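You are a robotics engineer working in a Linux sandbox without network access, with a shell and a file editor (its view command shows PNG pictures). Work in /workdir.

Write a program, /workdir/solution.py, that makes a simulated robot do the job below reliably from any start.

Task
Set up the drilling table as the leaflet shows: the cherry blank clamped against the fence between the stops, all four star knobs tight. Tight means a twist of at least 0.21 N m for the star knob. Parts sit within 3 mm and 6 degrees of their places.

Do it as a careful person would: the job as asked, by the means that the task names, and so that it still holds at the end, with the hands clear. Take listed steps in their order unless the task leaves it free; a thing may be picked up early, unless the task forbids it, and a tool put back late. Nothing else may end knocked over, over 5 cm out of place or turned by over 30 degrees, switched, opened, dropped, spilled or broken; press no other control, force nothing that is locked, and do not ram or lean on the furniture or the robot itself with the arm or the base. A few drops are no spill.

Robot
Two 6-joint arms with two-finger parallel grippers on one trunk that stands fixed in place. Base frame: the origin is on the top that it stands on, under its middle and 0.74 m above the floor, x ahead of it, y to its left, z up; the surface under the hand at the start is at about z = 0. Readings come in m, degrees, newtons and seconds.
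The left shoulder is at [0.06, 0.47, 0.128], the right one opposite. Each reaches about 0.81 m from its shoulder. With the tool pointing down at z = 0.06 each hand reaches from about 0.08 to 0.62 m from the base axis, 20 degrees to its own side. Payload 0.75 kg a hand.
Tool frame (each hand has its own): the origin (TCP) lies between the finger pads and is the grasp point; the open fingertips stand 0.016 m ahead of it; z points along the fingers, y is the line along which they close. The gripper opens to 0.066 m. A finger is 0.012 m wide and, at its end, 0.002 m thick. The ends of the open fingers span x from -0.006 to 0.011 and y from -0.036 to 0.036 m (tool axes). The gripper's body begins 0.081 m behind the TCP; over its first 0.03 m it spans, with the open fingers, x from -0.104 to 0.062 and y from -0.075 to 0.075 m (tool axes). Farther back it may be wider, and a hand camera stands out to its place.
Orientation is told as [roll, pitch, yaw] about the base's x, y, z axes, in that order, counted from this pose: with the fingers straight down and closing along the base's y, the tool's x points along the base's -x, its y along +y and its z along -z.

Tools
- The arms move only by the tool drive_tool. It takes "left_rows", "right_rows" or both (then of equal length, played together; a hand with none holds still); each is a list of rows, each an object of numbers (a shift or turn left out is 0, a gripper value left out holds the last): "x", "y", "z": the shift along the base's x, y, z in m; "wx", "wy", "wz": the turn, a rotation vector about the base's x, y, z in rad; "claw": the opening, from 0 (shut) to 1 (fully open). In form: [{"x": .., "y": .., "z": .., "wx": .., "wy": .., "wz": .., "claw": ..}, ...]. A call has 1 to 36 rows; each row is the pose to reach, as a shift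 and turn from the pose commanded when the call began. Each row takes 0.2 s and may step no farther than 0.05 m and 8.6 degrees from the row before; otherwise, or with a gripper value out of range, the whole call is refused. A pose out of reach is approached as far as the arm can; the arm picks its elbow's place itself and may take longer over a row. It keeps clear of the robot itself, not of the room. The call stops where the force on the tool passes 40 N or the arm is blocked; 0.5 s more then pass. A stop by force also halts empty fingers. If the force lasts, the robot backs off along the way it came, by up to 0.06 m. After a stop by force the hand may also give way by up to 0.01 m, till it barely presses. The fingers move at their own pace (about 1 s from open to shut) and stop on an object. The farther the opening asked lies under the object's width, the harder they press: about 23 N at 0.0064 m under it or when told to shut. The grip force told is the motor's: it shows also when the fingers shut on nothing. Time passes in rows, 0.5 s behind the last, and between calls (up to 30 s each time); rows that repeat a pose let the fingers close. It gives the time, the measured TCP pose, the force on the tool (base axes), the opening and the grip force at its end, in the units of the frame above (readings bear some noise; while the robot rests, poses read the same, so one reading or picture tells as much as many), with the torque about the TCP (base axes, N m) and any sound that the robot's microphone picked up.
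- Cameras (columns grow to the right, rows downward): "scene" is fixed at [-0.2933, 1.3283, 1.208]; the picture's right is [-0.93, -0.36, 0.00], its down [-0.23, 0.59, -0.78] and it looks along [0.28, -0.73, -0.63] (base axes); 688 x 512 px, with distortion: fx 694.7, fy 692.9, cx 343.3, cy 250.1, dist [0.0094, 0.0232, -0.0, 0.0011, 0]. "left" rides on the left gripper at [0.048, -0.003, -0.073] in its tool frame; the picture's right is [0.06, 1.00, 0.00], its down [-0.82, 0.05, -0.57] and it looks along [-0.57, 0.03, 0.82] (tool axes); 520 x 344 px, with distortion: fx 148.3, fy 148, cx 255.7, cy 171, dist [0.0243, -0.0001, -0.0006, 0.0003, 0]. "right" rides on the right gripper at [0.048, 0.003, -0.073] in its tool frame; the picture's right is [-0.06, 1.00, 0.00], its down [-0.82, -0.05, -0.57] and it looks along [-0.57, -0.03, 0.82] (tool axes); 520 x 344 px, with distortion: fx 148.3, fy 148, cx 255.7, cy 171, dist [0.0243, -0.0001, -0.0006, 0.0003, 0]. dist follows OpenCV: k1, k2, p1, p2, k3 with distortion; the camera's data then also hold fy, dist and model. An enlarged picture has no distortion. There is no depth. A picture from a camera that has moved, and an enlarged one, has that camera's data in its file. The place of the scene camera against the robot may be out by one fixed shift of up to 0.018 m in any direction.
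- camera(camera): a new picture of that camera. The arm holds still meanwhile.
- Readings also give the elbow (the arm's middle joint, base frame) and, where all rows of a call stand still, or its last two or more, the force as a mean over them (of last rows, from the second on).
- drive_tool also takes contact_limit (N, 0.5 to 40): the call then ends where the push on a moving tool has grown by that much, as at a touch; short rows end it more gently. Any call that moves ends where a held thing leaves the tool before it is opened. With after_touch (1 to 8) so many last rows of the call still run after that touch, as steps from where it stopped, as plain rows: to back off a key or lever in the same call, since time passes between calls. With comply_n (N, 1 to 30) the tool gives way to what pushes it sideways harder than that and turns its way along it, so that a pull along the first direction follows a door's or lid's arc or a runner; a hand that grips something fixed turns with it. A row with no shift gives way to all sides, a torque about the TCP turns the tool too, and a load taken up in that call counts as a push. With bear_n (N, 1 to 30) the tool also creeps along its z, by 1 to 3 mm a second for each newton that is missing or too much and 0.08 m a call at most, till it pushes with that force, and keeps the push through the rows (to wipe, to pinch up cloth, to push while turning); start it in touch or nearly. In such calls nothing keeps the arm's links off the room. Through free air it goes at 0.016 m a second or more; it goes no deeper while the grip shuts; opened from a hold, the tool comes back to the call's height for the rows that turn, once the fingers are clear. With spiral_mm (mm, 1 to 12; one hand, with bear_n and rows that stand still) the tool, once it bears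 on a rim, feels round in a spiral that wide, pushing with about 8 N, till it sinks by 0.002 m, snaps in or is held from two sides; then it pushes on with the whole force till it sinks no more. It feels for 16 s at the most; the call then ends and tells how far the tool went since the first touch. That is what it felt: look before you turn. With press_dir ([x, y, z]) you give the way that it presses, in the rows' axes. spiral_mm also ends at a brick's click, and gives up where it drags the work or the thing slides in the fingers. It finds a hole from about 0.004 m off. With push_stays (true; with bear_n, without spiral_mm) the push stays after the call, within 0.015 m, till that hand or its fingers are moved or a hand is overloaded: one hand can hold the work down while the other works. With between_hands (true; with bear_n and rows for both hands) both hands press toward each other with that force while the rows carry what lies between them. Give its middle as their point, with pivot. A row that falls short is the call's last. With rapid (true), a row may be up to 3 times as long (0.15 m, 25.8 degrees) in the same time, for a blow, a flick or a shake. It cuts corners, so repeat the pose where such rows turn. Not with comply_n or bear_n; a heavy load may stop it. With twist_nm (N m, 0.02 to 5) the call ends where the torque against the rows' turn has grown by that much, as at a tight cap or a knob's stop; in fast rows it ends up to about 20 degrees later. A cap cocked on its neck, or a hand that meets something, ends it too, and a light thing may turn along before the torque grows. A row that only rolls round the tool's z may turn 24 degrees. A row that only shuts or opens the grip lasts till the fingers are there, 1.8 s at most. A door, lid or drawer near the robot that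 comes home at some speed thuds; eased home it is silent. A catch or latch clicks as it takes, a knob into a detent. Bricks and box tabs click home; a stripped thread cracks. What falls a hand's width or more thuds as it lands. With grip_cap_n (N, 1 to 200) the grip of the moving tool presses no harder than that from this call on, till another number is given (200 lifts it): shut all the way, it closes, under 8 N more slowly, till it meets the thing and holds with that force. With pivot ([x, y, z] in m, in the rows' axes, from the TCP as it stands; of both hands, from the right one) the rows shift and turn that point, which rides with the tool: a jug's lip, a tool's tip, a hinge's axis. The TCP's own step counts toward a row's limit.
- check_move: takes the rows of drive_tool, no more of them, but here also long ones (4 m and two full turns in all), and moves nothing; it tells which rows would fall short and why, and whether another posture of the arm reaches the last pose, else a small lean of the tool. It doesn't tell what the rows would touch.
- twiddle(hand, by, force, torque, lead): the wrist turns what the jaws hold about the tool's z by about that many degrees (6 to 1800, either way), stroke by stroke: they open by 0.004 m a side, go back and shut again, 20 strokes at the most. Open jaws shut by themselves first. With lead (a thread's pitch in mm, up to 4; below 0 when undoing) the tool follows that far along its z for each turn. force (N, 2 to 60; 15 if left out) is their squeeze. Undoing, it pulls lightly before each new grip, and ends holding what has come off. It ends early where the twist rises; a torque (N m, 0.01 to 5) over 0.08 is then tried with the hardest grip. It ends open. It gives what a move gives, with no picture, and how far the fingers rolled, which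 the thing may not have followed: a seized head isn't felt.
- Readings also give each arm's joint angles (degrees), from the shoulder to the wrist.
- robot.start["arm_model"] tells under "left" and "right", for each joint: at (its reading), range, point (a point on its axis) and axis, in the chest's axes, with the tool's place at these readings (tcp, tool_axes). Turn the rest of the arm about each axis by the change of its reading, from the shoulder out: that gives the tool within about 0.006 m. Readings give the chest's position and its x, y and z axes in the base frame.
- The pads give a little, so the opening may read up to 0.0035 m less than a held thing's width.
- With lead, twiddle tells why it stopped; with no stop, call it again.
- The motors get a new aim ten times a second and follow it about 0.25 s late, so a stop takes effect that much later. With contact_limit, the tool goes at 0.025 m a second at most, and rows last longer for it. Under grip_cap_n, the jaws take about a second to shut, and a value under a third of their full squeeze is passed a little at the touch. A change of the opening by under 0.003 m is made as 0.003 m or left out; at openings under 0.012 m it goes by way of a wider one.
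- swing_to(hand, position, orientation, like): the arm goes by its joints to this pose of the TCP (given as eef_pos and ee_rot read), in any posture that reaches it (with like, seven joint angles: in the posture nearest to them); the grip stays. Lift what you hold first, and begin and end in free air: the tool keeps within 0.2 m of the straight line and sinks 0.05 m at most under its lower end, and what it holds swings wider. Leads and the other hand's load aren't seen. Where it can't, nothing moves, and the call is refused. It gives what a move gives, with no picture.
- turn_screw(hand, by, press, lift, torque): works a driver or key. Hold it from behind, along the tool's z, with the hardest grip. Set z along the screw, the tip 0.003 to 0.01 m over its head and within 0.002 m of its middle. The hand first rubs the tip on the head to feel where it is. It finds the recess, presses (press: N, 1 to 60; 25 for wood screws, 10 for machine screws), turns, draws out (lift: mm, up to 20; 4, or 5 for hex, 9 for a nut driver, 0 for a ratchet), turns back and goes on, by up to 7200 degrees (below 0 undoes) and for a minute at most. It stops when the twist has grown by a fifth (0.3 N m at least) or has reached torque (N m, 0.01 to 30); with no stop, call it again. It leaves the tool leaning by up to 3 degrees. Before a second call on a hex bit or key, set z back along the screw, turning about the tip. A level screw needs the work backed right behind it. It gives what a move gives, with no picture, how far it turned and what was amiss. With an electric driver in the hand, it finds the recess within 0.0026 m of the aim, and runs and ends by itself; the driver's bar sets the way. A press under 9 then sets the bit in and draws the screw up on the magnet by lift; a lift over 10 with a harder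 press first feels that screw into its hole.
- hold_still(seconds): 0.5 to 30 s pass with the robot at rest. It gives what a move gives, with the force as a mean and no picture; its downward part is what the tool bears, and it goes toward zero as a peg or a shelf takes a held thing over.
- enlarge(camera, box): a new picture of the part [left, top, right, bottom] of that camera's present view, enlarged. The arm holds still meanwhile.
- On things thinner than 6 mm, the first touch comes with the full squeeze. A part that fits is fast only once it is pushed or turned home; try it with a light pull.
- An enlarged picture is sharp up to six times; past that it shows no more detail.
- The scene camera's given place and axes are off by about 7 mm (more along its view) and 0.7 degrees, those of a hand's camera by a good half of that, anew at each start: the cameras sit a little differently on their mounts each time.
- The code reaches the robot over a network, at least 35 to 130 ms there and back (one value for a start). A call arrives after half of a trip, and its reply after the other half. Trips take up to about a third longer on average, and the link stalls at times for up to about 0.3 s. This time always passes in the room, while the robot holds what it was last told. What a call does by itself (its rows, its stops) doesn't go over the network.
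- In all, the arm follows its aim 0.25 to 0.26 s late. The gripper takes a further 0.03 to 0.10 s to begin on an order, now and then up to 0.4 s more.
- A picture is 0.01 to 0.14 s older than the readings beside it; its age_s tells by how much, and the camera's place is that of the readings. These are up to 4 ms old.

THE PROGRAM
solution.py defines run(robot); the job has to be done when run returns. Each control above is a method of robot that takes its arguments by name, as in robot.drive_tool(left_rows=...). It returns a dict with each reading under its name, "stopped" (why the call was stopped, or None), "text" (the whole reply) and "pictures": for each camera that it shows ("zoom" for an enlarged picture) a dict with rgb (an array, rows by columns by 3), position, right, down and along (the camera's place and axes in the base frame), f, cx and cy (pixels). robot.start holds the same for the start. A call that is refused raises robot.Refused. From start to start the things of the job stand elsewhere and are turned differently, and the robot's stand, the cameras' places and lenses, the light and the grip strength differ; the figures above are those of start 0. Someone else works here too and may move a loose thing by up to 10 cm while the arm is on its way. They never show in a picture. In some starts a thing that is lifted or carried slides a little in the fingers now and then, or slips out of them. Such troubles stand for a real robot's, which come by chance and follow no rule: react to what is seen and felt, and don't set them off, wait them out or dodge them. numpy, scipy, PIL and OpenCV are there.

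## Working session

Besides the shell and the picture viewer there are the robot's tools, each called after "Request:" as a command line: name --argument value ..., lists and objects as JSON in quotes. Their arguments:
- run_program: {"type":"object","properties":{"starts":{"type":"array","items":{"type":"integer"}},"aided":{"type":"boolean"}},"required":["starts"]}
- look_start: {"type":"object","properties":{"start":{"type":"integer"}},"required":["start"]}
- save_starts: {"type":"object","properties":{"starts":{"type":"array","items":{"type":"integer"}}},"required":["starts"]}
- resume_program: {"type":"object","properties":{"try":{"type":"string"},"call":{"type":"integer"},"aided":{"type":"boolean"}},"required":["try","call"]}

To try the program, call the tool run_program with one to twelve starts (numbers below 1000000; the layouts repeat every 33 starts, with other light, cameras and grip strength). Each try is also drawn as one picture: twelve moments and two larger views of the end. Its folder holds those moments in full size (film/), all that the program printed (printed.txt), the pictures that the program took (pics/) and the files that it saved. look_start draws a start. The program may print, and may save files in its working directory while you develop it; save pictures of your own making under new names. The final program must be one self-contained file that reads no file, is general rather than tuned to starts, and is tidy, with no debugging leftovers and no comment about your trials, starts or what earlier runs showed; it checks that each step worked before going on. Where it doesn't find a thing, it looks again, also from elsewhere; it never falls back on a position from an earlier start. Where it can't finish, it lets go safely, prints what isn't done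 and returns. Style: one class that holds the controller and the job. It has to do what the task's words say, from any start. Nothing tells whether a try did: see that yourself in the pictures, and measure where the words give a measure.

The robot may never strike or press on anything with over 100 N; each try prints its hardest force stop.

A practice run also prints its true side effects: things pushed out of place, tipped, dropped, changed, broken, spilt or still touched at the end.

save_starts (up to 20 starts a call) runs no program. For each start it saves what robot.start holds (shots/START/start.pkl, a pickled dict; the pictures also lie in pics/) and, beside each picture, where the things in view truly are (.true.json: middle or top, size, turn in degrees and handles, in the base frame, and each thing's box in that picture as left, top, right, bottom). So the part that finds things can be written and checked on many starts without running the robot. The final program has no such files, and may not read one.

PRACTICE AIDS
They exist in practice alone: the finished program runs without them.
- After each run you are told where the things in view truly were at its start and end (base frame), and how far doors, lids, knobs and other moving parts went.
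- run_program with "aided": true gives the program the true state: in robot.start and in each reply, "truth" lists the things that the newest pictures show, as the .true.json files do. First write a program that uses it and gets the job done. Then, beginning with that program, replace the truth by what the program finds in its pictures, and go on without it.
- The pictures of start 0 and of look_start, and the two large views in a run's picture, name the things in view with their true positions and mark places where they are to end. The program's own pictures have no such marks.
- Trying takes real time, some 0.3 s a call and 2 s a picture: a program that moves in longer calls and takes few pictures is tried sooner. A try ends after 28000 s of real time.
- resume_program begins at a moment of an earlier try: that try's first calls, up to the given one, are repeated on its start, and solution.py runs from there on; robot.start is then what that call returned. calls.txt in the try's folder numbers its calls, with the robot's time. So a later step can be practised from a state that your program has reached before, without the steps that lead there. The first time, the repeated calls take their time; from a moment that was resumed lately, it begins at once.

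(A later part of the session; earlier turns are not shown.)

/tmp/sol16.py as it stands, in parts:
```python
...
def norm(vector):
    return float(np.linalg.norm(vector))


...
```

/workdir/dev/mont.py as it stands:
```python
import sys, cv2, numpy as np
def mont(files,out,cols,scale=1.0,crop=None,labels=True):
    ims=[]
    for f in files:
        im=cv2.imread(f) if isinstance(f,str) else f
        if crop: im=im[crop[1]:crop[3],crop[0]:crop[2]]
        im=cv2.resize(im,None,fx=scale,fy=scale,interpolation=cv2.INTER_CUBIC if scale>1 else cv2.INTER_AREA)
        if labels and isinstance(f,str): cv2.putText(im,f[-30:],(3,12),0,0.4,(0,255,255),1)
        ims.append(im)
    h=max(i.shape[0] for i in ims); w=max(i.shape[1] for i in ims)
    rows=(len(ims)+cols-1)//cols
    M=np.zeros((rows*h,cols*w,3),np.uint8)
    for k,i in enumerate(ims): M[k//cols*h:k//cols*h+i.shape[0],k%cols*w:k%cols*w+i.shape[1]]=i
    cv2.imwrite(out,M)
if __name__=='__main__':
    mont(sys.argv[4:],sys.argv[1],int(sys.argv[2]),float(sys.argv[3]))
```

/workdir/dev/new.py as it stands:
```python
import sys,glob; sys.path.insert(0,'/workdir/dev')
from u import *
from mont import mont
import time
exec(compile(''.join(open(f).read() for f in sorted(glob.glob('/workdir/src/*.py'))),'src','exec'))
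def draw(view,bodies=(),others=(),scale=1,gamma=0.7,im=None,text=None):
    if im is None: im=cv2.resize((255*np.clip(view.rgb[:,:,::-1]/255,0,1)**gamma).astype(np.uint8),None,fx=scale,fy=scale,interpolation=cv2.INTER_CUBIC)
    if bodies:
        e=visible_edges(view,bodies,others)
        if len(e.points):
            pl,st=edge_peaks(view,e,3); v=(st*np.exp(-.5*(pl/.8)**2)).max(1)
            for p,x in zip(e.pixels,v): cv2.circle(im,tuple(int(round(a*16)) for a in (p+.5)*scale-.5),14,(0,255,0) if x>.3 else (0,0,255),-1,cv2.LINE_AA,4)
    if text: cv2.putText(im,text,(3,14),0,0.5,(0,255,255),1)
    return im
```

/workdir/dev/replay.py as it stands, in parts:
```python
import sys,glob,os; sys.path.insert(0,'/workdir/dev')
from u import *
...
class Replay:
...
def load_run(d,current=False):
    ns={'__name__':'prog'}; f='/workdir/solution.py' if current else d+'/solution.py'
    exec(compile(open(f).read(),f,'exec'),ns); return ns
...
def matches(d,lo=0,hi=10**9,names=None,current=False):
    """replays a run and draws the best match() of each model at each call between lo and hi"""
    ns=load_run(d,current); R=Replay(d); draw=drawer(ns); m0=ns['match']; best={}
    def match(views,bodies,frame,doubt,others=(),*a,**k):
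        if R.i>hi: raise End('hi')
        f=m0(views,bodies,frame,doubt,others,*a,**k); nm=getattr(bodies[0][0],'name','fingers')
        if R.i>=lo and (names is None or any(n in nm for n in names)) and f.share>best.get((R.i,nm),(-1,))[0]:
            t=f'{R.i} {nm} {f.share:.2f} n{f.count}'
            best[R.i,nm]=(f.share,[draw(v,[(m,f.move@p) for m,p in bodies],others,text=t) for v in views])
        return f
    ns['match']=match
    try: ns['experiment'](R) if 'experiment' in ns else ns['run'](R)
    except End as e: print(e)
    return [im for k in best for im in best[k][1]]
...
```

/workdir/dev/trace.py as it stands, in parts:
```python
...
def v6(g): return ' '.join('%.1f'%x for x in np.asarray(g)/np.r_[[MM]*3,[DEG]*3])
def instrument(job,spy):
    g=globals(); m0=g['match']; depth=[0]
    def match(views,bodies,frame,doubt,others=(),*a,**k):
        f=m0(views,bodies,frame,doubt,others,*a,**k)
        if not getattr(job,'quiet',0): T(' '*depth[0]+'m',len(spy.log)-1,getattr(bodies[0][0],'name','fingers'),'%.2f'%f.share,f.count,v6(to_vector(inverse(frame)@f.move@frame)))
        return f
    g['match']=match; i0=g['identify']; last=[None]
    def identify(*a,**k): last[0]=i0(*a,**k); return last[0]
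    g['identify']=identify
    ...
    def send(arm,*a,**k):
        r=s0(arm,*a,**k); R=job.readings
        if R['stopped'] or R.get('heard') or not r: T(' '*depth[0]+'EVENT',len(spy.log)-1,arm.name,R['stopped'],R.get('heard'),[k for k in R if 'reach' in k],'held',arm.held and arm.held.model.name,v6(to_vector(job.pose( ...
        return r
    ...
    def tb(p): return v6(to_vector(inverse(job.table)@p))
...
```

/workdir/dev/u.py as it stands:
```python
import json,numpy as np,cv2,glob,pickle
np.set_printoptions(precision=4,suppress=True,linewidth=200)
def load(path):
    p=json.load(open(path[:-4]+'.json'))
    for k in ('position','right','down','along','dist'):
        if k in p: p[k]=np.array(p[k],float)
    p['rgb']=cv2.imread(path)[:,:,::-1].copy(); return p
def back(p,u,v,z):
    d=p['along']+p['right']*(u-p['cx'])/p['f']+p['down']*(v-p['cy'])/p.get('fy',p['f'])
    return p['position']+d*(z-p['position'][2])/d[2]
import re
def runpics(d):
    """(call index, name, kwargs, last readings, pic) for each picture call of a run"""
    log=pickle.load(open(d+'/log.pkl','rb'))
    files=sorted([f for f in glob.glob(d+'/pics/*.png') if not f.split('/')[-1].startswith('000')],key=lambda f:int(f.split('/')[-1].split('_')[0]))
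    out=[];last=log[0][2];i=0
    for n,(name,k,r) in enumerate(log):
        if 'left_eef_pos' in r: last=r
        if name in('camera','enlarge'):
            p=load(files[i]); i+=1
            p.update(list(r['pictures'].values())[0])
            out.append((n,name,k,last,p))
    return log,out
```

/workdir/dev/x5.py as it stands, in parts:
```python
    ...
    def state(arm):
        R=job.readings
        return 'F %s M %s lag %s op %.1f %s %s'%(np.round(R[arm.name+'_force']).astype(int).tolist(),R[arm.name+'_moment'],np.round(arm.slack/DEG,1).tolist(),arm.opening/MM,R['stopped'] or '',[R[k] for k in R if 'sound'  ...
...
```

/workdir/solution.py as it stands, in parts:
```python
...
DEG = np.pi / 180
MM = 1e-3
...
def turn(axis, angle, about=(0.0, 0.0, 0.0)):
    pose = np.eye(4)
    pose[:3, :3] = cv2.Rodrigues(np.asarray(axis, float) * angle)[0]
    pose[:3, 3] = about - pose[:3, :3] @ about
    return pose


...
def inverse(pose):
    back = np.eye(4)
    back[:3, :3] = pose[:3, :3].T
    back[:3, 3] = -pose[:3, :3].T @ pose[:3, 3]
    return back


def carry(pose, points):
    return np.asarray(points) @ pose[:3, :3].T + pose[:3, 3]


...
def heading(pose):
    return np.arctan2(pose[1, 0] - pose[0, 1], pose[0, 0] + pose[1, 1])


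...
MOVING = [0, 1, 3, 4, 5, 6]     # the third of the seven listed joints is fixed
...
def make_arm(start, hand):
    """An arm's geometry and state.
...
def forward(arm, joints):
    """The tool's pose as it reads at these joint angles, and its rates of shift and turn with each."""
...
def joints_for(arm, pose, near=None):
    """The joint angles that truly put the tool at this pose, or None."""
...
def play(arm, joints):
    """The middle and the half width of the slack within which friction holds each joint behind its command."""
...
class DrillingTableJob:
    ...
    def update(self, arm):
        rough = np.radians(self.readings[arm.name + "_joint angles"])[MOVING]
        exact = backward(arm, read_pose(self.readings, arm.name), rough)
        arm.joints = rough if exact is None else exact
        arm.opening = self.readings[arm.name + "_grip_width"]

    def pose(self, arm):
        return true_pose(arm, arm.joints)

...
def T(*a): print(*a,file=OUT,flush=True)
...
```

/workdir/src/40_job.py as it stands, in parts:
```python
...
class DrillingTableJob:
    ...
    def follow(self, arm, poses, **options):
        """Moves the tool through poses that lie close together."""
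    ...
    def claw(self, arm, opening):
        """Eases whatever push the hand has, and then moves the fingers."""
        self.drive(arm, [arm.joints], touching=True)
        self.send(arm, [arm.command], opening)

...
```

```bash
cd /workdir && cat > dev/k15.py <<'EOF'
from new import *
np.set_printoptions(linewidth=200,suppress=True,precision=2)
run,h,lo,hi=sys.argv[1],sys.argv[2],int(sys.argv[3]),int(sys.argv[4])
log=pickle.load(open(f'/workdir/runs/{run}/log.pkl','rb')); arm=make_arm(dict(log[0][2]),h)
for i,(name,k,r) in enumerate(log):
    if lo<=i<=hi and h+'_force' in r and ('twist_nm' in k or len(sys.argv)>5):
        q=np.radians(np.array(r[h+'_joint angles'])[MOVING]); p,J=forward(arm,q)
        print(i,k.get('twist_nm'),'tau',J.T@np.r_[r[h+'_force'],r[h+'_moment']],'op',r[h+'_grip_width'],r['stopped'],r.get('heard'))
if len(sys.argv)>6: print(log[hi][2]['text'])
EOF
cd dev && python3 k15.py 020_start1 right 260 504; python3 k15.py 020_start1 right 371 377 a t; tail -60 ../runs/020_start1/trace.txt | grep "twist\|examine\|screw\|EVENT" | cut -c1-150; grep -n "twiddle" -l ../runs/*/solution.py
```

```text
264 0.15 tau [-0.5   0.32  1.67  0.2   1.7   0.11] op 0.0317 None None
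270 0.15 tau [-1.88  0.24  2.12 -0.18  2.19  0.04] op 0.0317 None None
276 0.15 tau [ 2.16 -2.01 -3.82 -0.46 -2.85 -0.1 ] op 0.0317 None None
282 0.15 tau [-1.91  0.07  1.05 -0.23  1.07 -0.03] op 0.0317 None None
288 0.15 tau [-1.19 -0.17  0.56 -0.43  0.7  -0.11] op 0.032 None None
294 0.15 tau [-1.78  0.04  1.78 -0.17  1.79 -0.03] op 0.0317 None None
300 0.15 tau [-3.85  2.23  5.13  0.07  4.13 -0.04] op 0.032 None None
306 0.15 tau [-3.31  1.18  3.7  -0.09  3.28  0.02] op 0.032 None None
312 0.15 tau [-0.07 -0.25 -1.09 -0.34 -1.01  0.05] op 0.032 None None
319 0.15 tau [ 0.32 -1.58 -1.85 -0.19 -1.07  0.08] op 0.032 None None
325 0.15 tau [-1.79 -0.18  0.71 -0.34  0.86 -0.04] op 0.032 None None
331 0.15 tau [ 0.65 -1.75 -3.24 -0.67 -2.31  0.01] op 0.032 None None
337 0.15 tau [-0.67  0.67 -0.   -0.25 -0.29 -0.04] op 0.0317 None None
343 0.15 tau [ 0.57  0.08 -1.86 -0.04 -2.15 -0.05] op 0.032 None None
349 0.15 tau [ 1.14 -2.32 -3.94 -0.36 -2.77  0.09] op 0.032 None None
358 0.15 tau [ 0.19 -1.12 -2.29 -0.66 -1.66  0.01] op 0.0317 None None
364 0.15 tau [-2.44  0.2   1.58 -0.27  1.46  0.01] op 0.032 None None
371 0.15 tau [-1.21  0.17  1.43 -0.27  1.53 -0.02] op 0.032 None None
377 0.15 tau [-3.39 -0.22 -0.39 -1.06 -0.43 -0.13] op 0.0359 None None
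383 0.15 tau [-5.93 -0.05  0.55 -1.62  0.96 -0.11] op 0.0147 None None
393 0.15 tau [ 0.22  0.13 -0.3   0.   -0.11  0.01] op 0.0 stopped in row 13 (right hand): the held thing left the tool; the commanded pose is now the measured one None
400 0.3 tau [ 0.24  0.76  0.83 -0.07  0.37 -0.06] op 0.0 stopped in row 20 (right hand): the held thing left the tool; the commanded pose is now the measured one None
424 0.15 tau [-1.59  0.15 -0.9  -1.02 -1.14 -0.52] op 0.0361 None None
430 0.15 tau [-6.57  6.99  8.88 -0.05  5.57 -0.07] op 0.0338 None None
440 0.15 tau [-3.32 -1.8  -3.72 -1.78 -2.68 -0.23] op 0.0288 None None
450 0.15 tau [-0.06  0.34  0.34 -0.01  0.15 -0.05] op 0.0 stopped in row 15 (right hand): the held thing left the tool; the commanded pose is now the measured one None
457 0.3 tau [ 0.07 -0.78 -1.32 -0.1  -0.55 -0.06] op 0.0 stopped in row 16 (right hand): the held thing left the tool; the commanded pose is now the measured one None
482 0.15 tau [-1.95  1.31  5.34 -0.04  4.47 -0.46] op 0.0354 None None
490 0.15 tau [ 0.03  0.4   1.51 -0.09  0.78 -0.06] op 0.0 stopped in row 10 (right hand): the held thing left the tool; the commanded pose is now the measured one None
371 0.15 tau [-1.21  0.17  1.43 -0.27  1.53 -0.02] op 0.032 None None
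372 None tau [-1.5   0.1   2.22 -0.21  2.26 -0.03] op 0.032 None None
373 None tau [ 0.74 -0.42 -0.21  0.08 -0.06 -0.05] op 0.0499 None None
374 None tau [-1.26 -0.86 -2.02  0.11 -1.62  0.02] op 0.0499 None None
375 None tau [-2.11 -1.51 -3.24  0.14 -2.62 -0.01] op 0.0499 None None
376 None tau [-1.01  0.1  -1.09 -0.1  -1.21 -0.  ] op 0.032 None None
377 0.15 tau [-3.39 -0.22 -0.39 -1.06 -0.43 -0.13] op 0.0359 None None
time_s: 942.3
left_eef_pos: [0.2786, 0.4396, 0.2444]
left_ee_rot: [0.8, -3.3, 1.0]
left_force: [-0.3, -0.1, -0.4]
left_moment: [-0.02, 0.02, 0.0]
left_grip_width: 0.0488
left_finger_force: 0.0
left_joint angles: [9.2, -28.2, 0.0, 113.8, -1.4, 91.4, 10.1]
left_elbow: [-0.028, 0.484, 0.421]
right_eef_pos: [0.4664, -0.0103, 0.0956]
right_ee_rot: [-0.2, -36.9, -9.6]
right_force: [5.8, -2.8, -0.3]
right_moment: [0.3, -0.24, 0.41]
right_grip_width: 0.0359
right_finger_force: 24.9
right_joint angles: [59.0, 47.6, 0.0, 48.3, -35.9, 72.7, 76.1]
right_elbow: [0.195, -0.2459, 0.286]
right joints allow a turn about the tool's z of: [90.0, -250.0]
chest position: [0.0002, 0.0001, 0.1281]
chest axes: [[1.0, 0.0, -0.0001], [0.0, 1.0, 0.0], [0.0001, 0.0, 1.0]]
 twist 440-440 True 119 by 7.5 tq 0.15 now -10.7 M [-0.42, 0.27, -0.01] op 28.8
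   EVENT 450 right stopped in row 15 (right hand): the held thing left the tool; the commanded pose is now the measured one None [] held None 478.3 -3
 twist 450-450 False 120 by 7.5 tq 0.15 now 6.4 M [-0.04, -0.01, 0.03] op 0.0
   EVENT 457 right stopped in row 16 (right hand): the held thing left the tool; the commanded pose is now the measured one None [] held None 461.4 -1
 twist 457-457 False 60 by 1.5 tq 0.30 now 45.2 M [-0.28, 0.14, 0.01] op 0.0
 examine 470-471 True star knob 0.51 70.1 -71.0 75.6 -1.3 -1.7 -138.2
screw 415-471 False
 examine 473-474 True star knob 0.61 68.9 -70.8 75.1 -1.3 0.4 -78.6
 twist 482-482 True 82 by 7.5 tq 0.15 now -8.8 M [0.01, -0.05, 0.52] op 35.4
   EVENT 490 right stopped in row 10 (right hand): the held thing left the tool; the commanded pose is now the measured one None [] held None 454.9 -2
 twist 490-490 False 122 by 7.5 tq 0.15 now 54.4 M [0.21, -0.31, 0.02] op 0.0
 examine 503-504 True star knob 0.66 70.6 -70.5 74.6 -0.6 0.0 -18.6
screw 472-504 False
../runs/015_start1/solution.py
../runs/016_start1/solution.py
```

```bash
cd /workdir && cat > dev/harness.py <<'EOF'


# ---- development harness
import pickle, time, traceback, io, base64, zlib
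def _models(): return {k:v for k,v in globals().items() if isinstance(v,Record) and hasattr(v,'solids')}
def snap(job):
    ids={id(v):k for k,v in _models().items()}; f=io.BytesIO(); p=pickle.Pickler(f); p.persistent_id=lambda o:ids.get(id(o))
    p.dump({k:v for k,v in vars(job).items() if k not in ('robot','readings','quiet') and not callable(v)}); return f.getvalue()
def restore(robot):
    job=object.__new__(DrillingTableJob); u=pickle.Unpickler(io.BytesIO(zlib.decompress(base64.b64decode(STATE)))); u.persistent_load=_models().get
    vars(job).update(u.load()); job.robot=robot; job.readings=robot.start; return job
class Spy:
    def __init__(s, robot):
        s.robot=robot; s.Refused=robot.Refused; s.start=robot.start; s.log=[('start',{},s.strip(robot.start))]; s.job=None; s.snaps={}
    def strip(s,r):
        r=dict(r); r['pictures']={k:{a:b for a,b in v.items() if a!='rgb'} for k,v in r.get('pictures',{}).items()}; return r
    def __getattr__(s,name):
        f=getattr(s.robot,name)
        def g(**k):
            if s.job: s.snaps[len(s.log)-1]=snap(s.job)
            try: r=f(**k)
            except s.Refused as e:
                s.log.append((name,k,{'refused':str(e)})); raise
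            s.log.append((name,k,s.strip(r))); return r
        return g
    def save(s):
        if s.job: s.snaps[len(s.log)-1]=snap(s.job)
        pickle.dump(s.log,open('log.pkl','wb')); open('snaps.z','wb').write(zlib.compress(pickle.dumps(s.snaps)))
def run(robot):
    spy=Spy(robot); t=time.process_time()
    try: experiment(spy)
    except Exception as e: print(type(e).__name__,e) if isinstance(e,Unfinished) else traceback.print_exc()
    finally: spy.save(); print('cpu %.0f calls %d'%(time.process_time()-t,len(spy.log)))
EOF
sed -i 's/^def instrument(job,spy):$/def instrument(job,spy):\n    spy.job=job/' dev/trace.py
cat > dev/resume.py <<'EOF'
import sys,os,pickle,zlib,base64
d='/workdir/runs/'+sys.argv[1]
s=pickle.loads(zlib.decompress(open(d+'/snaps.z','rb').read()))[int(sys.argv[2])]
open('/workdir/dev/state.py','w').write('STATE=%r\n'%base64.b64encode(zlib.compress(s)))
EOF
cat > mk.sh <<'EOF'
#!/bin/sh
cd /workdir
if [ -n "$2" ]; then python3 dev/resume.py $2 $3; S=dev/state.py; fi
if [ -n "$1" ]; then cat src/*.py dev/harness.py dev/trace.py $S dev/$1.py > solution.py; else cat src/*.py > solution.py; fi; python3 -m py_compile solution.py
EOF
./mk.sh x8 && cat > /tmp/r.py <<'EOF'
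import sys; sys.path.insert(0,'/workdir/dev')
from replay import *
import zlib
os.chdir('/tmp'); d='/workdir/runs/020_start1'
ns=load_run(d,True); spy=ns['Spy'](Replay(d))
try: ns['experiment'](spy)
except BaseException as e: print(repr(e))
open(d+'/snaps.z','wb').write(zlib.compress(pickle.dumps(spy.snaps))); print(len(spy.snaps))
EOF
python3 /tmp/r.py; sed -n 374,378p runs/020_start1/calls.txt
cat > dev/x9.py <<'EOF'
def experiment(robot):
    job=restore(robot); instrument(job,robot); arm=job.arms[1]
    axis=8*MM*Z; t0=job.pose(arm)
    def show(tag):
        R=job.readings; p=job.pose(arm)
        print(tag,'ang %.1f'%(heading(t0@inverse(p))/DEG),'off',v6(np.r_[carry(p,axis)-carry(t0,axis),0,0,0])[:-12],'M',R['right_moment'],'op %.1f'%(arm.opening/MM),R['stopped'],R.get('heard'))
    # plain rows, no take-up
    def plain(a0,a1,stride,**k):
        m=play(arm,arm.joints)[0]; q=arm.joints; cs=[]
        for a in np.arange(a0+stride,a1+1e-6,stride):
            q=joints_for(arm,turn(Z,-a*DEG,carry(t0,axis))@t0,q); cs.append(q+play(arm,q)[0])
        return job.send(arm,cs,**k)
    a=0
    for i in range(12):
        ok=plain(a,a+10,2,twist_nm=0.1); show('%d'%i); a=heading(t0@inverse(job.pose(arm)))/DEG
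EOF
./mk.sh x9 020_start1 376
```

```text
Unfinished('a star knob is not tight')
504
374 933.6 s drive_tool
375 935.6 s drive_tool
376 936.9 s drive_tool
377 942.3 s drive_tool
378 944.4 s drive_tool
```

Request:
resume_program --try "020_start1" --call 376 --aided true

```text
start 1: the program ran to its end; ended at 959 s after 12 calls; force stops 0; side effects: dt knob is still touched; picture: runs/021_start1/film.png
truly, at the start (base frame, m): drilling table middle [0.395, 0.06, 0.044], turned -90.0 degrees; backer insert middle [0.471, 0.479, 0.009], turned -173.0 degrees; maple fence middle [0.219, 0.014, 0.029], turned 87.0 degrees; cherry rail blank middle [0.392, 0.282, 0.01], turned -5.0 degrees; stop block middle [0.058, 0.266, 0.029], turned -43.0 degrees; walnut riser middle [0.166, -0.265, 0.015], turned 69.0 degrees; hold-down arm middle [0.382, -0.373, 0.008], turned 173.0 degrees; stop block middle [0.355, 0.536, 0.029], turned 101.0 degrees; walnut riser middle [0.477, -0.192, 0.015], turned -73.0 degrees; hold-down arm middle [0.578, -0.235, 0.008], turned -154.0 degrees; star knob middle [0.244, -0.255, 0.011], turned -60.0 degrees; star knob middle [0.271, -0.41, 0.011], turned 87.0 degrees; star knob middle [0.328, -0.268, 0.011], turned -150.0 degrees; star knob middle [0.247, -0.321, 0.011], turned -19.0 degrees; drilling table leaflet middle [0.686, 0.14, 0.133], turned -95.0 degrees
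truly, at the end (base frame, m): drilling table middle [0.391, 0.058, 0.044], turned -92.0 degrees; backer insert middle [0.411, 0.057, 0.021], turned 178.0 degrees; maple fence middle [0.461, 0.056, 0.059], turned 89.0 degrees; cherry rail blank middle [0.392, 0.282, 0.01], turned -5.0 degrees; stop block middle [0.058, 0.266, 0.029], turned -43.0 degrees; walnut riser middle [0.166, -0.265, 0.015], turned 69.0 degrees; hold-down arm middle [0.382, -0.373, 0.008], turned 173.0 degrees; stop block middle [0.355, 0.536, 0.029], turned 101.0 degrees; walnut riser middle [0.477, -0.192, 0.015], turned -73.0 degrees; hold-down arm middle [0.578, -0.235, 0.008], turned -154.0 degrees; star knob middle [0.244, -0.255, 0.011], turned -60.0 degrees; star knob middle [0.459, -0.014, 0.085], turned 53.0 degrees; star knob middle [0.328, -0.268, 0.011], turned -150.0 degrees; star knob middle [0.247, -0.321, 0.011], turned -19.0 degrees; drilling table leaflet middle [0.686, 0.14, 0.133], turned -95.0 degrees
0 ang 9.5 off 0.2 0.0 -0.4 M [-0.36, 0.38, 0.28] op 32.0 None None
1 ang 19.4 off 0.0 0.1 -0.1 M [-0.01, 0.5, 0.29] op 32.0 None None
2 ang 28.8 off 0.6 0.0 -0.3 M [-0.08, 0.31, 0.24] op 32.0 None None
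3 ang 38.4 off 0.5 -0.0 -0.6 M [-0.38, 0.46, 0.18] op 32.0 None None
4 ang 48.2 off 0.6 -0.0 -0.4 M [-0.18, 0.41, 0.18] op 32.0 None None
5 ang 58.1 off 0.7 0.1 -0.4 M [-0.31, 0.29, 0.12] op 32.0 None None
6 ang 62.9 off 0.7 0.0 -0.3 M [-0.06, -0.39, -0.23] op 32.0 stopped in row 3 (right hand): the torque grew by the amount asked; the commanded pose is now the measured one None
7 ang 71.7 off -1.8 -1.8 -0.2 M [0.36, -0.02, 0.49] op 32.0 None None
8 ang 80.0 off -3.1 -2.8 -0.1 M [-0.16, 0.18, -0.08] op 32.2 stopped in row 5 (right hand): the torque grew by the amount asked; the commanded pose is now the measured one None
9 ang 88.2 off -2.2 -2.6 0.1 M [0.35, 0.03, 0.96] op 33.1 None None
10 ang 96.9 off -1.1 -2.3 1.2 M [0.44, 0.0, 0.79] op 34.7 None None
11 ang 106.1 off 0.2 -3.8 2.1 M [0.45, -0.06, 0.71] op 36.1 None None
cpu 0 calls 13
```

```bash
cd /workdir && cat > dev/x9.py <<'EOF'
def experiment(robot):
    job=restore(robot); instrument(job,robot); arm=job.arms[1]
    axis=8*MM*Z; t0=job.pose(arm)
    def show(tag,pic=True):
        R=job.readings; p=job.pose(arm); tr=''
        if pic:
            ts=robot.camera(camera='right')['truth']
            k=min([t for t in ts if 'knob' in t['name']],key=lambda t:norm(np.array(t['centre'])-p[:3,3])); tb=[t for t in ts if t['name']=='drilling table'][0]
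            tr=(k['centre'],k['yaw'],tb['centre'][:2],tb['yaw'])
        print(tag,'ang %.1f'%(heading(t0@inverse(p))/DEG),'off',v6(np.r_[carry(p,axis)-carry(t0,axis),0,0,0])[:-12],'M',R['right_moment'],'F',R['right_force'],'op %.1f'%(arm.opening/MM),(R['stopped'] or '')[:30],R.get('heard') or '',tr)
    def plain(a0,a1,stride,**k):
        q=arm.joints; cs=[]
        for a in np.arange(a0+stride,a1+1e-6,stride):
            q=joints_for(arm,turn(Z,-a*DEG,carry(t0,axis))@t0,q); cs.append(q+play(arm,q)[0])
        return job.send(arm,cs+cs[-1:]*3,**k)
    show('s'); plain(0,48,4); show('48')
    for a in range(48,96,3):
        plain(a,a+3,1); show('%d'%(a+3))
EOF
./mk.sh x9 020_start1 376
```

```text
(no output)
```

Request:
resume_program --try "020_start1" --call 376 --aided true

```text
start 1: the program ran to its end; ended at 973 s after 35 calls; force stops 0; side effects: dt knob is still touched; picture: runs/022_start1/film.png
truly, at the start (base frame, m): drilling table middle [0.395, 0.06, 0.044], turned -90.0 degrees; backer insert middle [0.471, 0.479, 0.009], turned -173.0 degrees; maple fence middle [0.219, 0.014, 0.029], turned 87.0 degrees; cherry rail blank middle [0.392, 0.282, 0.01], turned -5.0 degrees; stop block middle [0.058, 0.266, 0.029], turned -43.0 degrees; walnut riser middle [0.166, -0.265, 0.015], turned 69.0 degrees; hold-down arm middle [0.382, -0.373, 0.008], turned 173.0 degrees; stop block middle [0.355, 0.536, 0.029], turned 101.0 degrees; walnut riser middle [0.477, -0.192, 0.015], turned -73.0 degrees; hold-down arm middle [0.578, -0.235, 0.008], turned -154.0 degrees; star knob middle [0.244, -0.255, 0.011], turned -60.0 degrees; star knob middle [0.271, -0.41, 0.011], turned 87.0 degrees; star knob middle [0.328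, -0.268, 0.011], turned -150.0 degrees; star knob middle [0.247, -0.321, 0.011], turned -19.0 degrees; drilling table leaflet middle [0.686, 0.14, 0.133], turned -95.0 degrees
truly, at the end (base frame, m): drilling table middle [0.394, 0.059, 0.044], turned -91.0 degrees; backer insert middle [0.413, 0.058, 0.021], turned 179.0 degrees; maple fence middle [0.463, 0.059, 0.059], turned 90.0 degrees; cherry rail blank middle [0.392, 0.282, 0.01], turned -5.0 degrees; stop block middle [0.058, 0.266, 0.029], turned -43.0 degrees; walnut riser middle [0.166, -0.265, 0.015], turned 69.0 degrees; hold-down arm middle [0.382, -0.373, 0.008], turned 173.0 degrees; stop block middle [0.355, 0.536, 0.029], turned 101.0 degrees; walnut riser middle [0.477, -0.192, 0.015], turned -73.0 degrees; hold-down arm middle [0.578, -0.235, 0.008], turned -154.0 degrees; star knob middle [0.244, -0.255, 0.011], turned -60.0 degrees; star knob middle [0.463, -0.012, 0.085], turned 54.0 degrees; star knob middle [0.328, -0.268, 0.011], turned -150.0 degrees; star knob middle [0.247, -0.321, 0.011], turned -19.0 degrees; drilling table leaflet middle [0.686, 0.14, 0.133], turned -95.0 degrees
s ang 0.0 off 0.0 0.0 0.0 M [-0.1, 0.11, 0.06] F [5.0, 5.0, -0.3] op 32.0   ([0.465, -0.01, 0.086], 138.0, [0.395, 0.06], -90.0)
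48 ang 48.1 off 0.2 -0.1 -0.4 M [-0.24, 0.5, 0.2] F [8.0, 6.0, 4.3] op 32.0   ([0.465, -0.01, 0.086], 91.0, [0.395, 0.06], -90.0)
51 ang 51.1 off 0.3 -0.1 -0.4 M [-0.29, 0.49, 0.15] F [7.1, 6.5, 4.1] op 32.0   ([0.465, -0.01, 0.086], 88.0, [0.395, 0.06], -90.0)
54 ang 53.7 off 0.4 -0.0 -0.4 M [-0.46, 0.38, 0.15] F [8.9, 7.7, 3.8] op 32.0   ([0.465, -0.01, 0.086], 85.0, [0.395, 0.06], -90.0)
57 ang 56.6 off 0.6 -0.0 -0.3 M [-0.5, 0.38, 0.1] F [7.9, 5.8, 3.2] op 32.0   ([0.465, -0.01, 0.086], 82.0, [0.395, 0.06], -90.0)
60 ang 59.7 off 0.6 -0.0 -0.2 M [-0.02, -0.06, 0.09] F [1.2, 1.7, -0.8] op 32.0   ([0.465, -0.01, 0.086], 79.0, [0.395, 0.06], -90.0)
63 ang 62.6 off 0.7 -0.0 -0.2 M [0.27, -0.19, 0.09] F [-1.7, -2.9, -0.1] op 32.0   ([0.465, -0.01, 0.086], 77.0, [0.395, 0.06], -90.0)
66 ang 65.8 off 0.5 -0.3 -0.5 M [0.28, -0.18, 0.2] F [-1.4, -4.4, 0.1] op 32.0   ([0.464, -0.01, 0.085], 74.0, [0.395, 0.06], -90.0)
69 ang 68.3 off -0.2 -0.7 -0.2 M [0.39, -0.24, 0.31] F [-6.7, -10.1, -1.1] op 32.0   ([0.464, -0.011, 0.085], 71.0, [0.394, 0.06], -90.0)
72 ang 70.9 off -0.8 -0.9 -0.1 M [0.19, -0.26, 0.33] F [-8.3, -11.8, -1.6] op 32.0   ([0.463, -0.011, 0.085], 69.0, [0.394, 0.059], -90.0)
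75 ang 74.0 off -1.0 -1.0 -0.1 M [0.41, -0.19, 0.54] F [-11.9, -18.4, 0.2] op 32.0   ([0.463, -0.011, 0.085], 66.0, [0.394, 0.059], -90.0)
78 ang 77.1 off -0.9 -1.0 0.0 M [0.39, -0.11, 0.58] F [-10.7, -17.1, -1.4] op 32.2   ([0.463, -0.011, 0.085], 64.0, [0.394, 0.059], -90.0)
81 ang 79.4 off -0.9 -1.1 -0.2 M [0.02, -0.37, 0.49] F [-7.0, -12.6, -1.4] op 32.2   ([0.463, -0.011, 0.085], 62.0, [0.394, 0.059], -90.0)
84 ang 82.7 off -1.3 -1.6 -0.0 M [0.27, -0.25, 0.75] F [-9.7, -16.8, -1.9] op 32.2   ([0.463, -0.012, 0.085], 59.0, [0.394, 0.059], -91.0)
87 ang 85.4 off -1.2 -1.5 0.0 M [0.05, -0.06, 0.57] F [-11.2, -18.5, -0.2] op 32.7   ([0.463, -0.012, 0.085], 57.0, [0.394, 0.059], -91.0)
90 ang 88.1 off -0.8 -1.4 -0.0 M [0.04, -0.04, 0.71] F [-11.5, -18.5, -1.3] op 33.1   ([0.463, -0.012, 0.085], 56.0, [0.394, 0.059], -91.0)
93 ang 91.4 off -0.5 -1.2 0.1 M [0.18, 0.0, 0.8] F [-11.6, -19.9, 0.2] op 33.4   ([0.463, -0.012, 0.085], 54.0, [0.394, 0.059], -91.0)
96 ang 94.5 off 0.3 -1.1 0.2 M [0.07, -0.03, 0.61] F [-8.7, -16.7, -0.9] op 34.3   ([0.463, -0.012, 0.085], 54.0, [0.394, 0.059], -91.0)
cpu 0 calls 36
```

```bash
cd /workdir && cat > dev/x9.py <<'EOF'
def experiment(robot):
    job=restore(robot); instrument(job,robot); arm=job.arms[1]
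    axis=8*MM*Z; t0=job.pose(arm)
    ang=lambda:heading(t0@inverse(job.pose(arm)))/DEG
    def show(tag):
        R=job.readings; p=job.pose(arm)
        print(tag,'ang %.1f'%ang(),'off',v6(np.r_[carry(p,axis)-carry(t0,axis),0,0,0])[:-12],'Mz',R['right_moment'][2],'op %.1f'%(arm.opening/MM),(R['stopped'] or '')[11:50],R.get('heard') or '')
    def rows(a0,a1,stride,comp=0,first=False,hold=0,relax=False,**k):
        q=arm.joints; cs=[]
        for a in np.linspace(a0,a1,int(abs(a1-a0)/stride)+1)[1:]:
            q1=joints_for(arm,turn(Z,-a*DEG,carry(t0,axis))@t0,q); m,h=play(arm,q1); w=np.sign(q1-q)*comp
            if first and not cs: cs.append(q+m+0.8*w*h)
            q=q1; cs.append(q+m+w*h)
        return job.send(arm,cs+cs[-1:]*hold+[q+m]*relax,**k)
    for tag,kw in (('plain 4 .1',dict(stride=4,twist_nm=0.1)),('plain 4 .2',dict(stride=4,twist_nm=0.2)),('comp 4 .1',dict(stride=4,comp=1,twist_nm=0.1)),
                   ('comp first',dict(stride=4,comp=1,first=True,twist_nm=0.1)),('comp relax',dict(stride=4,comp=1,hold=4,relax=True,twist_nm=0.1)),
                   ('plain 7 .1',dict(stride=6.5,twist_nm=0.1)),('plain 4 .05',dict(stride=4,twist_nm=0.05)),('plain 4 .15',dict(stride=4,twist_nm=0.15))):
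        rows(ang(),92,**kw); show(tag)
        rows(ang(),0,4,hold=2)
    for tq in (0.1,0.2,0.3):
        rows(ang(),45,4,hold=2); rows(ang(),92,1.5,twist_nm=tq); show('slow %s'%tq)
        rows(ang(),min(ang()+30,96),1,twist_nm=tq); show(' again'); rows(ang(),30,4)
EOF
./mk.sh x9 020_start1 376
```

```text
(no output)
```

Request:
resume_program --try "020_start1" --call 376 --aided true

```text
start 1: the program ran to its end; ended at 1072 s after 28 calls; force stops 0; side effects: none; picture: runs/023_start1/film.png
truly, at the start (base frame, m): drilling table middle [0.395, 0.06, 0.044], turned -90.0 degrees; backer insert middle [0.471, 0.479, 0.009], turned -173.0 degrees; maple fence middle [0.219, 0.014, 0.029], turned 87.0 degrees; cherry rail blank middle [0.392, 0.282, 0.01], turned -5.0 degrees; stop block middle [0.058, 0.266, 0.029], turned -43.0 degrees; walnut riser middle [0.166, -0.265, 0.015], turned 69.0 degrees; hold-down arm middle [0.382, -0.373, 0.008], turned 173.0 degrees; stop block middle [0.355, 0.536, 0.029], turned 101.0 degrees; walnut riser middle [0.477, -0.192, 0.015], turned -73.0 degrees; hold-down arm middle [0.578, -0.235, 0.008], turned -154.0 degrees; star knob middle [0.244, -0.255, 0.011], turned -60.0 degrees; star knob middle [0.271, -0.41, 0.011], turned 87.0 degrees; star knob middle [0.328, -0.268, 0.011], turned -150.0 degrees; star knob middle [0.247, -0.321, 0.011], turned -19.0 degrees; drilling table leaflet middle [0.686, 0.14, 0.133], turned -95.0 degrees
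truly, at the end (base frame, m): drilling table middle [0.39, 0.049, 0.044], turned -93.0 degrees; backer insert middle [0.409, 0.047, 0.021], turned 177.0 degrees; maple fence middle [0.459, 0.046, 0.059], turned 87.0 degrees; cherry rail blank middle [0.392, 0.282, 0.01], turned -5.0 degrees; stop block middle [0.058, 0.266, 0.029], turned -43.0 degrees; walnut riser middle [0.166, -0.265, 0.015], turned 69.0 degrees; hold-down arm middle [0.382, -0.373, 0.008], turned 173.0 degrees; stop block middle [0.355, 0.536, 0.029], turned 101.0 degrees; walnut riser middle [0.477, -0.192, 0.015], turned -73.0 degrees; star knob middle [0.244, -0.255, 0.011], turned -60.0 degrees; star knob middle [0.456, -0.025, 0.085], turned 53.0 degrees; star knob middle [0.328, -0.268, 0.011], turned -150.0 degrees; star knob middle [0.247, -0.321, 0.011], turned -19.0 degrees; drilling table leaflet middle [0.686, 0.14, 0.133], turned -95.0 degrees
plain 4 .1 ang 59.5 off 0.6 0.1 -0.1 Mz -0.18 op 32.0 row 16 (right hand): the torque grew by 
plain 4 .2 ang 64.0 off 0.9 -0.3 -0.4 Mz -0.22 op 32.0 row 17 (right hand): the torque grew by 
comp 4 .1 ang 54.7 off -0.5 -1.8 0.1 Mz -0.18 op 32.0 row 15 (right hand): the torque grew by 
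comp first ang 90.2 off 1.7 -1.2 0.3 Mz 0.88 op 33.4  
comp relax ang 92.1 off 2.1 0.2 18.6 Mz -0.12 op 0.0  
plain 7 .1 ang 92.1 off 0.9 -0.5 22.9 Mz 0.14 op 0.0  
plain 4 .05 ang 92.5 off 1.3 -0.3 22.6 Mz 0.18 op 0.0  
plain 4 .15 ang 92.2 off 0.7 -0.0 21.2 Mz 0.14 op 0.0  
slow 0.1 ang 92.1 off 0.4 0.4 21.7 Mz 0.15 op 0.0  
 again ang 96.1 off 1.4 0.1 21.3 Mz 0.17 op 0.0  
slow 0.2 ang 92.0 off 0.1 0.8 22.3 Mz 0.15 op 0.0  
 again ang 96.2 off -0.1 0.8 22.9 Mz 0.15 op 0.0  
slow 0.3 ang 92.4 off 1.1 1.0 22.7 Mz 0.15 op 0.0  
 again ang 96.5 off 1.2 -0.5 23.2 Mz 0.15 op 0.0  
cpu 1 calls 29
```

```bash
cd /workdir && python3 - <<'EOF'
s=open('dev/x9.py').read()
i=s.index("    for tag,kw in")
s=s[:i]+'''    def regrip(a):
        job.claw(arm,0.05); job.follow(arm,[turn(Z,-b*DEG,carry(t0,axis))@t0 for b in np.linspace(ang(),a,12)[1:]]); job.claw(arm,0); show('regrip')
    regrip(60); rows(60,0,4,hold=2)
    for tag,kw in (('plain 4 .1',dict(stride=4,twist_nm=0.1)),('plain 4 .05',dict(stride=4,twist_nm=0.05)),('comp 4 .1',dict(stride=4,comp=1,twist_nm=0.1)),('plain 7 .1',dict(stride=6.5,twist_nm=0.1))):
        rows(ang(),100,**kw); show(tag)
        rows(ang(),0,4,hold=2)
    for tag,kw in (('plain 4 .1',dict(stride=4,twist_nm=0.1)),('plain 7 .15',dict(stride=6.5,twist_nm=0.15)),('plain 4 .2',dict(stride=4,twist_nm=0.2)),('plain 4 .3',dict(stride=4,twist_nm=0.3))):
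        rows(ang(),70,4,hold=2); rows(ang(),146,**kw); show('seat 122 '+tag)
'''
open('dev/x9.py','w').write(s)
EOF
./mk.sh x9 020_start1 376; python3 - <<'EOF'
import pickle,glob
for f in sorted(glob.glob('/workdir/runs/*/log.pkl')):
    try: L=pickle.load(open(f,'rb'))
    except Exception as e: continue
    if not isinstance(L,list): continue
    fs=[r.get(h+'_finger_force',0) for e in L if isinstance(e,tuple) and isinstance(e[-1],dict) for r in [e[-1]] for h in ('left','right')]
    if fs and max(fs)>5: print(f.split('/')[-2],max(fs))
EOF
```

```text
007_start0 18.4
008_start0 18.3
008_start7 20.6
008_start9 26.0
014_start0 23.6
015_start1 25.4
016_start1 25.7
017_start1 25.6
020_start1 25.6
021_start1 25.7
022_start1 25.5
023_start1 25.5
```

Request:
resume_program --try "020_start1" --call 376 --aided true

```text
start 1: the program ran to its end; ended at 1016 s after 15 calls; force stops 0; side effects: dt knob is still touched; picture: runs/024_start1/film.png
truly, at the start (base frame, m): drilling table middle [0.395, 0.06, 0.044], turned -90.0 degrees; backer insert middle [0.471, 0.479, 0.009], turned -173.0 degrees; maple fence middle [0.219, 0.014, 0.029], turned 87.0 degrees; cherry rail blank middle [0.392, 0.282, 0.01], turned -5.0 degrees; stop block middle [0.058, 0.266, 0.029], turned -43.0 degrees; walnut riser middle [0.166, -0.265, 0.015], turned 69.0 degrees; hold-down arm middle [0.382, -0.373, 0.008], turned 173.0 degrees; stop block middle [0.355, 0.536, 0.029], turned 101.0 degrees; walnut riser middle [0.477, -0.192, 0.015], turned -73.0 degrees; hold-down arm middle [0.578, -0.235, 0.008], turned -154.0 degrees; star knob middle [0.244, -0.255, 0.011], turned -60.0 degrees; star knob middle [0.271, -0.41, 0.011], turned 87.0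 degrees; star knob middle [0.328, -0.268, 0.011], turned -150.0 degrees; star knob middle [0.247, -0.321, 0.011], turned -19.0 degrees; drilling table leaflet middle [0.686, 0.14, 0.133], turned -95.0 degrees
truly, at the end (base frame, m): drilling table middle [0.393, 0.058, 0.044], turned -91.0 degrees; backer insert middle [0.412, 0.057, 0.021], turned 179.0 degrees; maple fence middle [0.462, 0.057, 0.059], turned 89.0 degrees; cherry rail blank middle [0.392, 0.282, 0.01], turned -5.0 degrees; stop block middle [0.058, 0.266, 0.029], turned -43.0 degrees; walnut riser middle [0.166, -0.265, 0.015], turned 69.0 degrees; hold-down arm middle [0.382, -0.373, 0.008], turned 173.0 degrees; stop block middle [0.355, 0.536, 0.029], turned 101.0 degrees; walnut riser middle [0.477, -0.192, 0.015], turned -73.0 degrees; hold-down arm middle [0.578, -0.235, 0.008], turned -154.0 degrees; star knob middle [0.244, -0.255, 0.011], turned -60.0 degrees; star knob middle [0.462, -0.014, 0.086], turned 129.0 degrees; star knob middle [0.328, -0.268, 0.011], turned -150.0 degrees; star knob middle [0.247, -0.321, 0.011], turned -19.0 degrees; drilling table leaflet middle [0.686, 0.14, 0.133], turned -95.0 degrees
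regrip ang 60.5 off 1.6 1.0 1.1 Mz 0.05 op 32.0  
plain 4 .1 ang 100.2 off 0.1 -2.6 1.0 Mz 0.2 op 32.0  
plain 4 .05 ang 99.9 off -0.1 -2.6 1.2 Mz 0.18 op 32.0  
comp 4 .1 ang 100.2 off 0.4 -2.4 0.6 Mz 0.2 op 32.0  
plain 7 .1 ang 100.1 off 0.4 -3.0 0.9 Mz 0.17 op 32.0  
Traceback (most recent call last):
  File "solution.py", line 1516, in run
    try: experiment(spy)
         ~~~~~~~~~~^^^^^
  File "solution.py", line 1589, in experiment
    rows(ang(),70,4,hold=2); rows(ang(),146,**kw); show('seat 122 '+tag)
                             ~~~~^^^^^^^^^^^^^^^^
  File "solution.py", line 1578, in rows
    q1=joints_for(arm,turn(Z,-a*DEG,carry(t0,axis))@t0,q); m,h=play(arm,q1); w=np.sign(q1-q)*comp
                                                               ~~~~^^^^^^^^
  File "solution.py", line 737, in play
    upper = turn(axis, joints[1] - arm.zero[1], arm.shoulder)
                       ~~~~~~^^^
TypeError: 'NoneType' object is not subscriptable
cpu 0 calls 16
```

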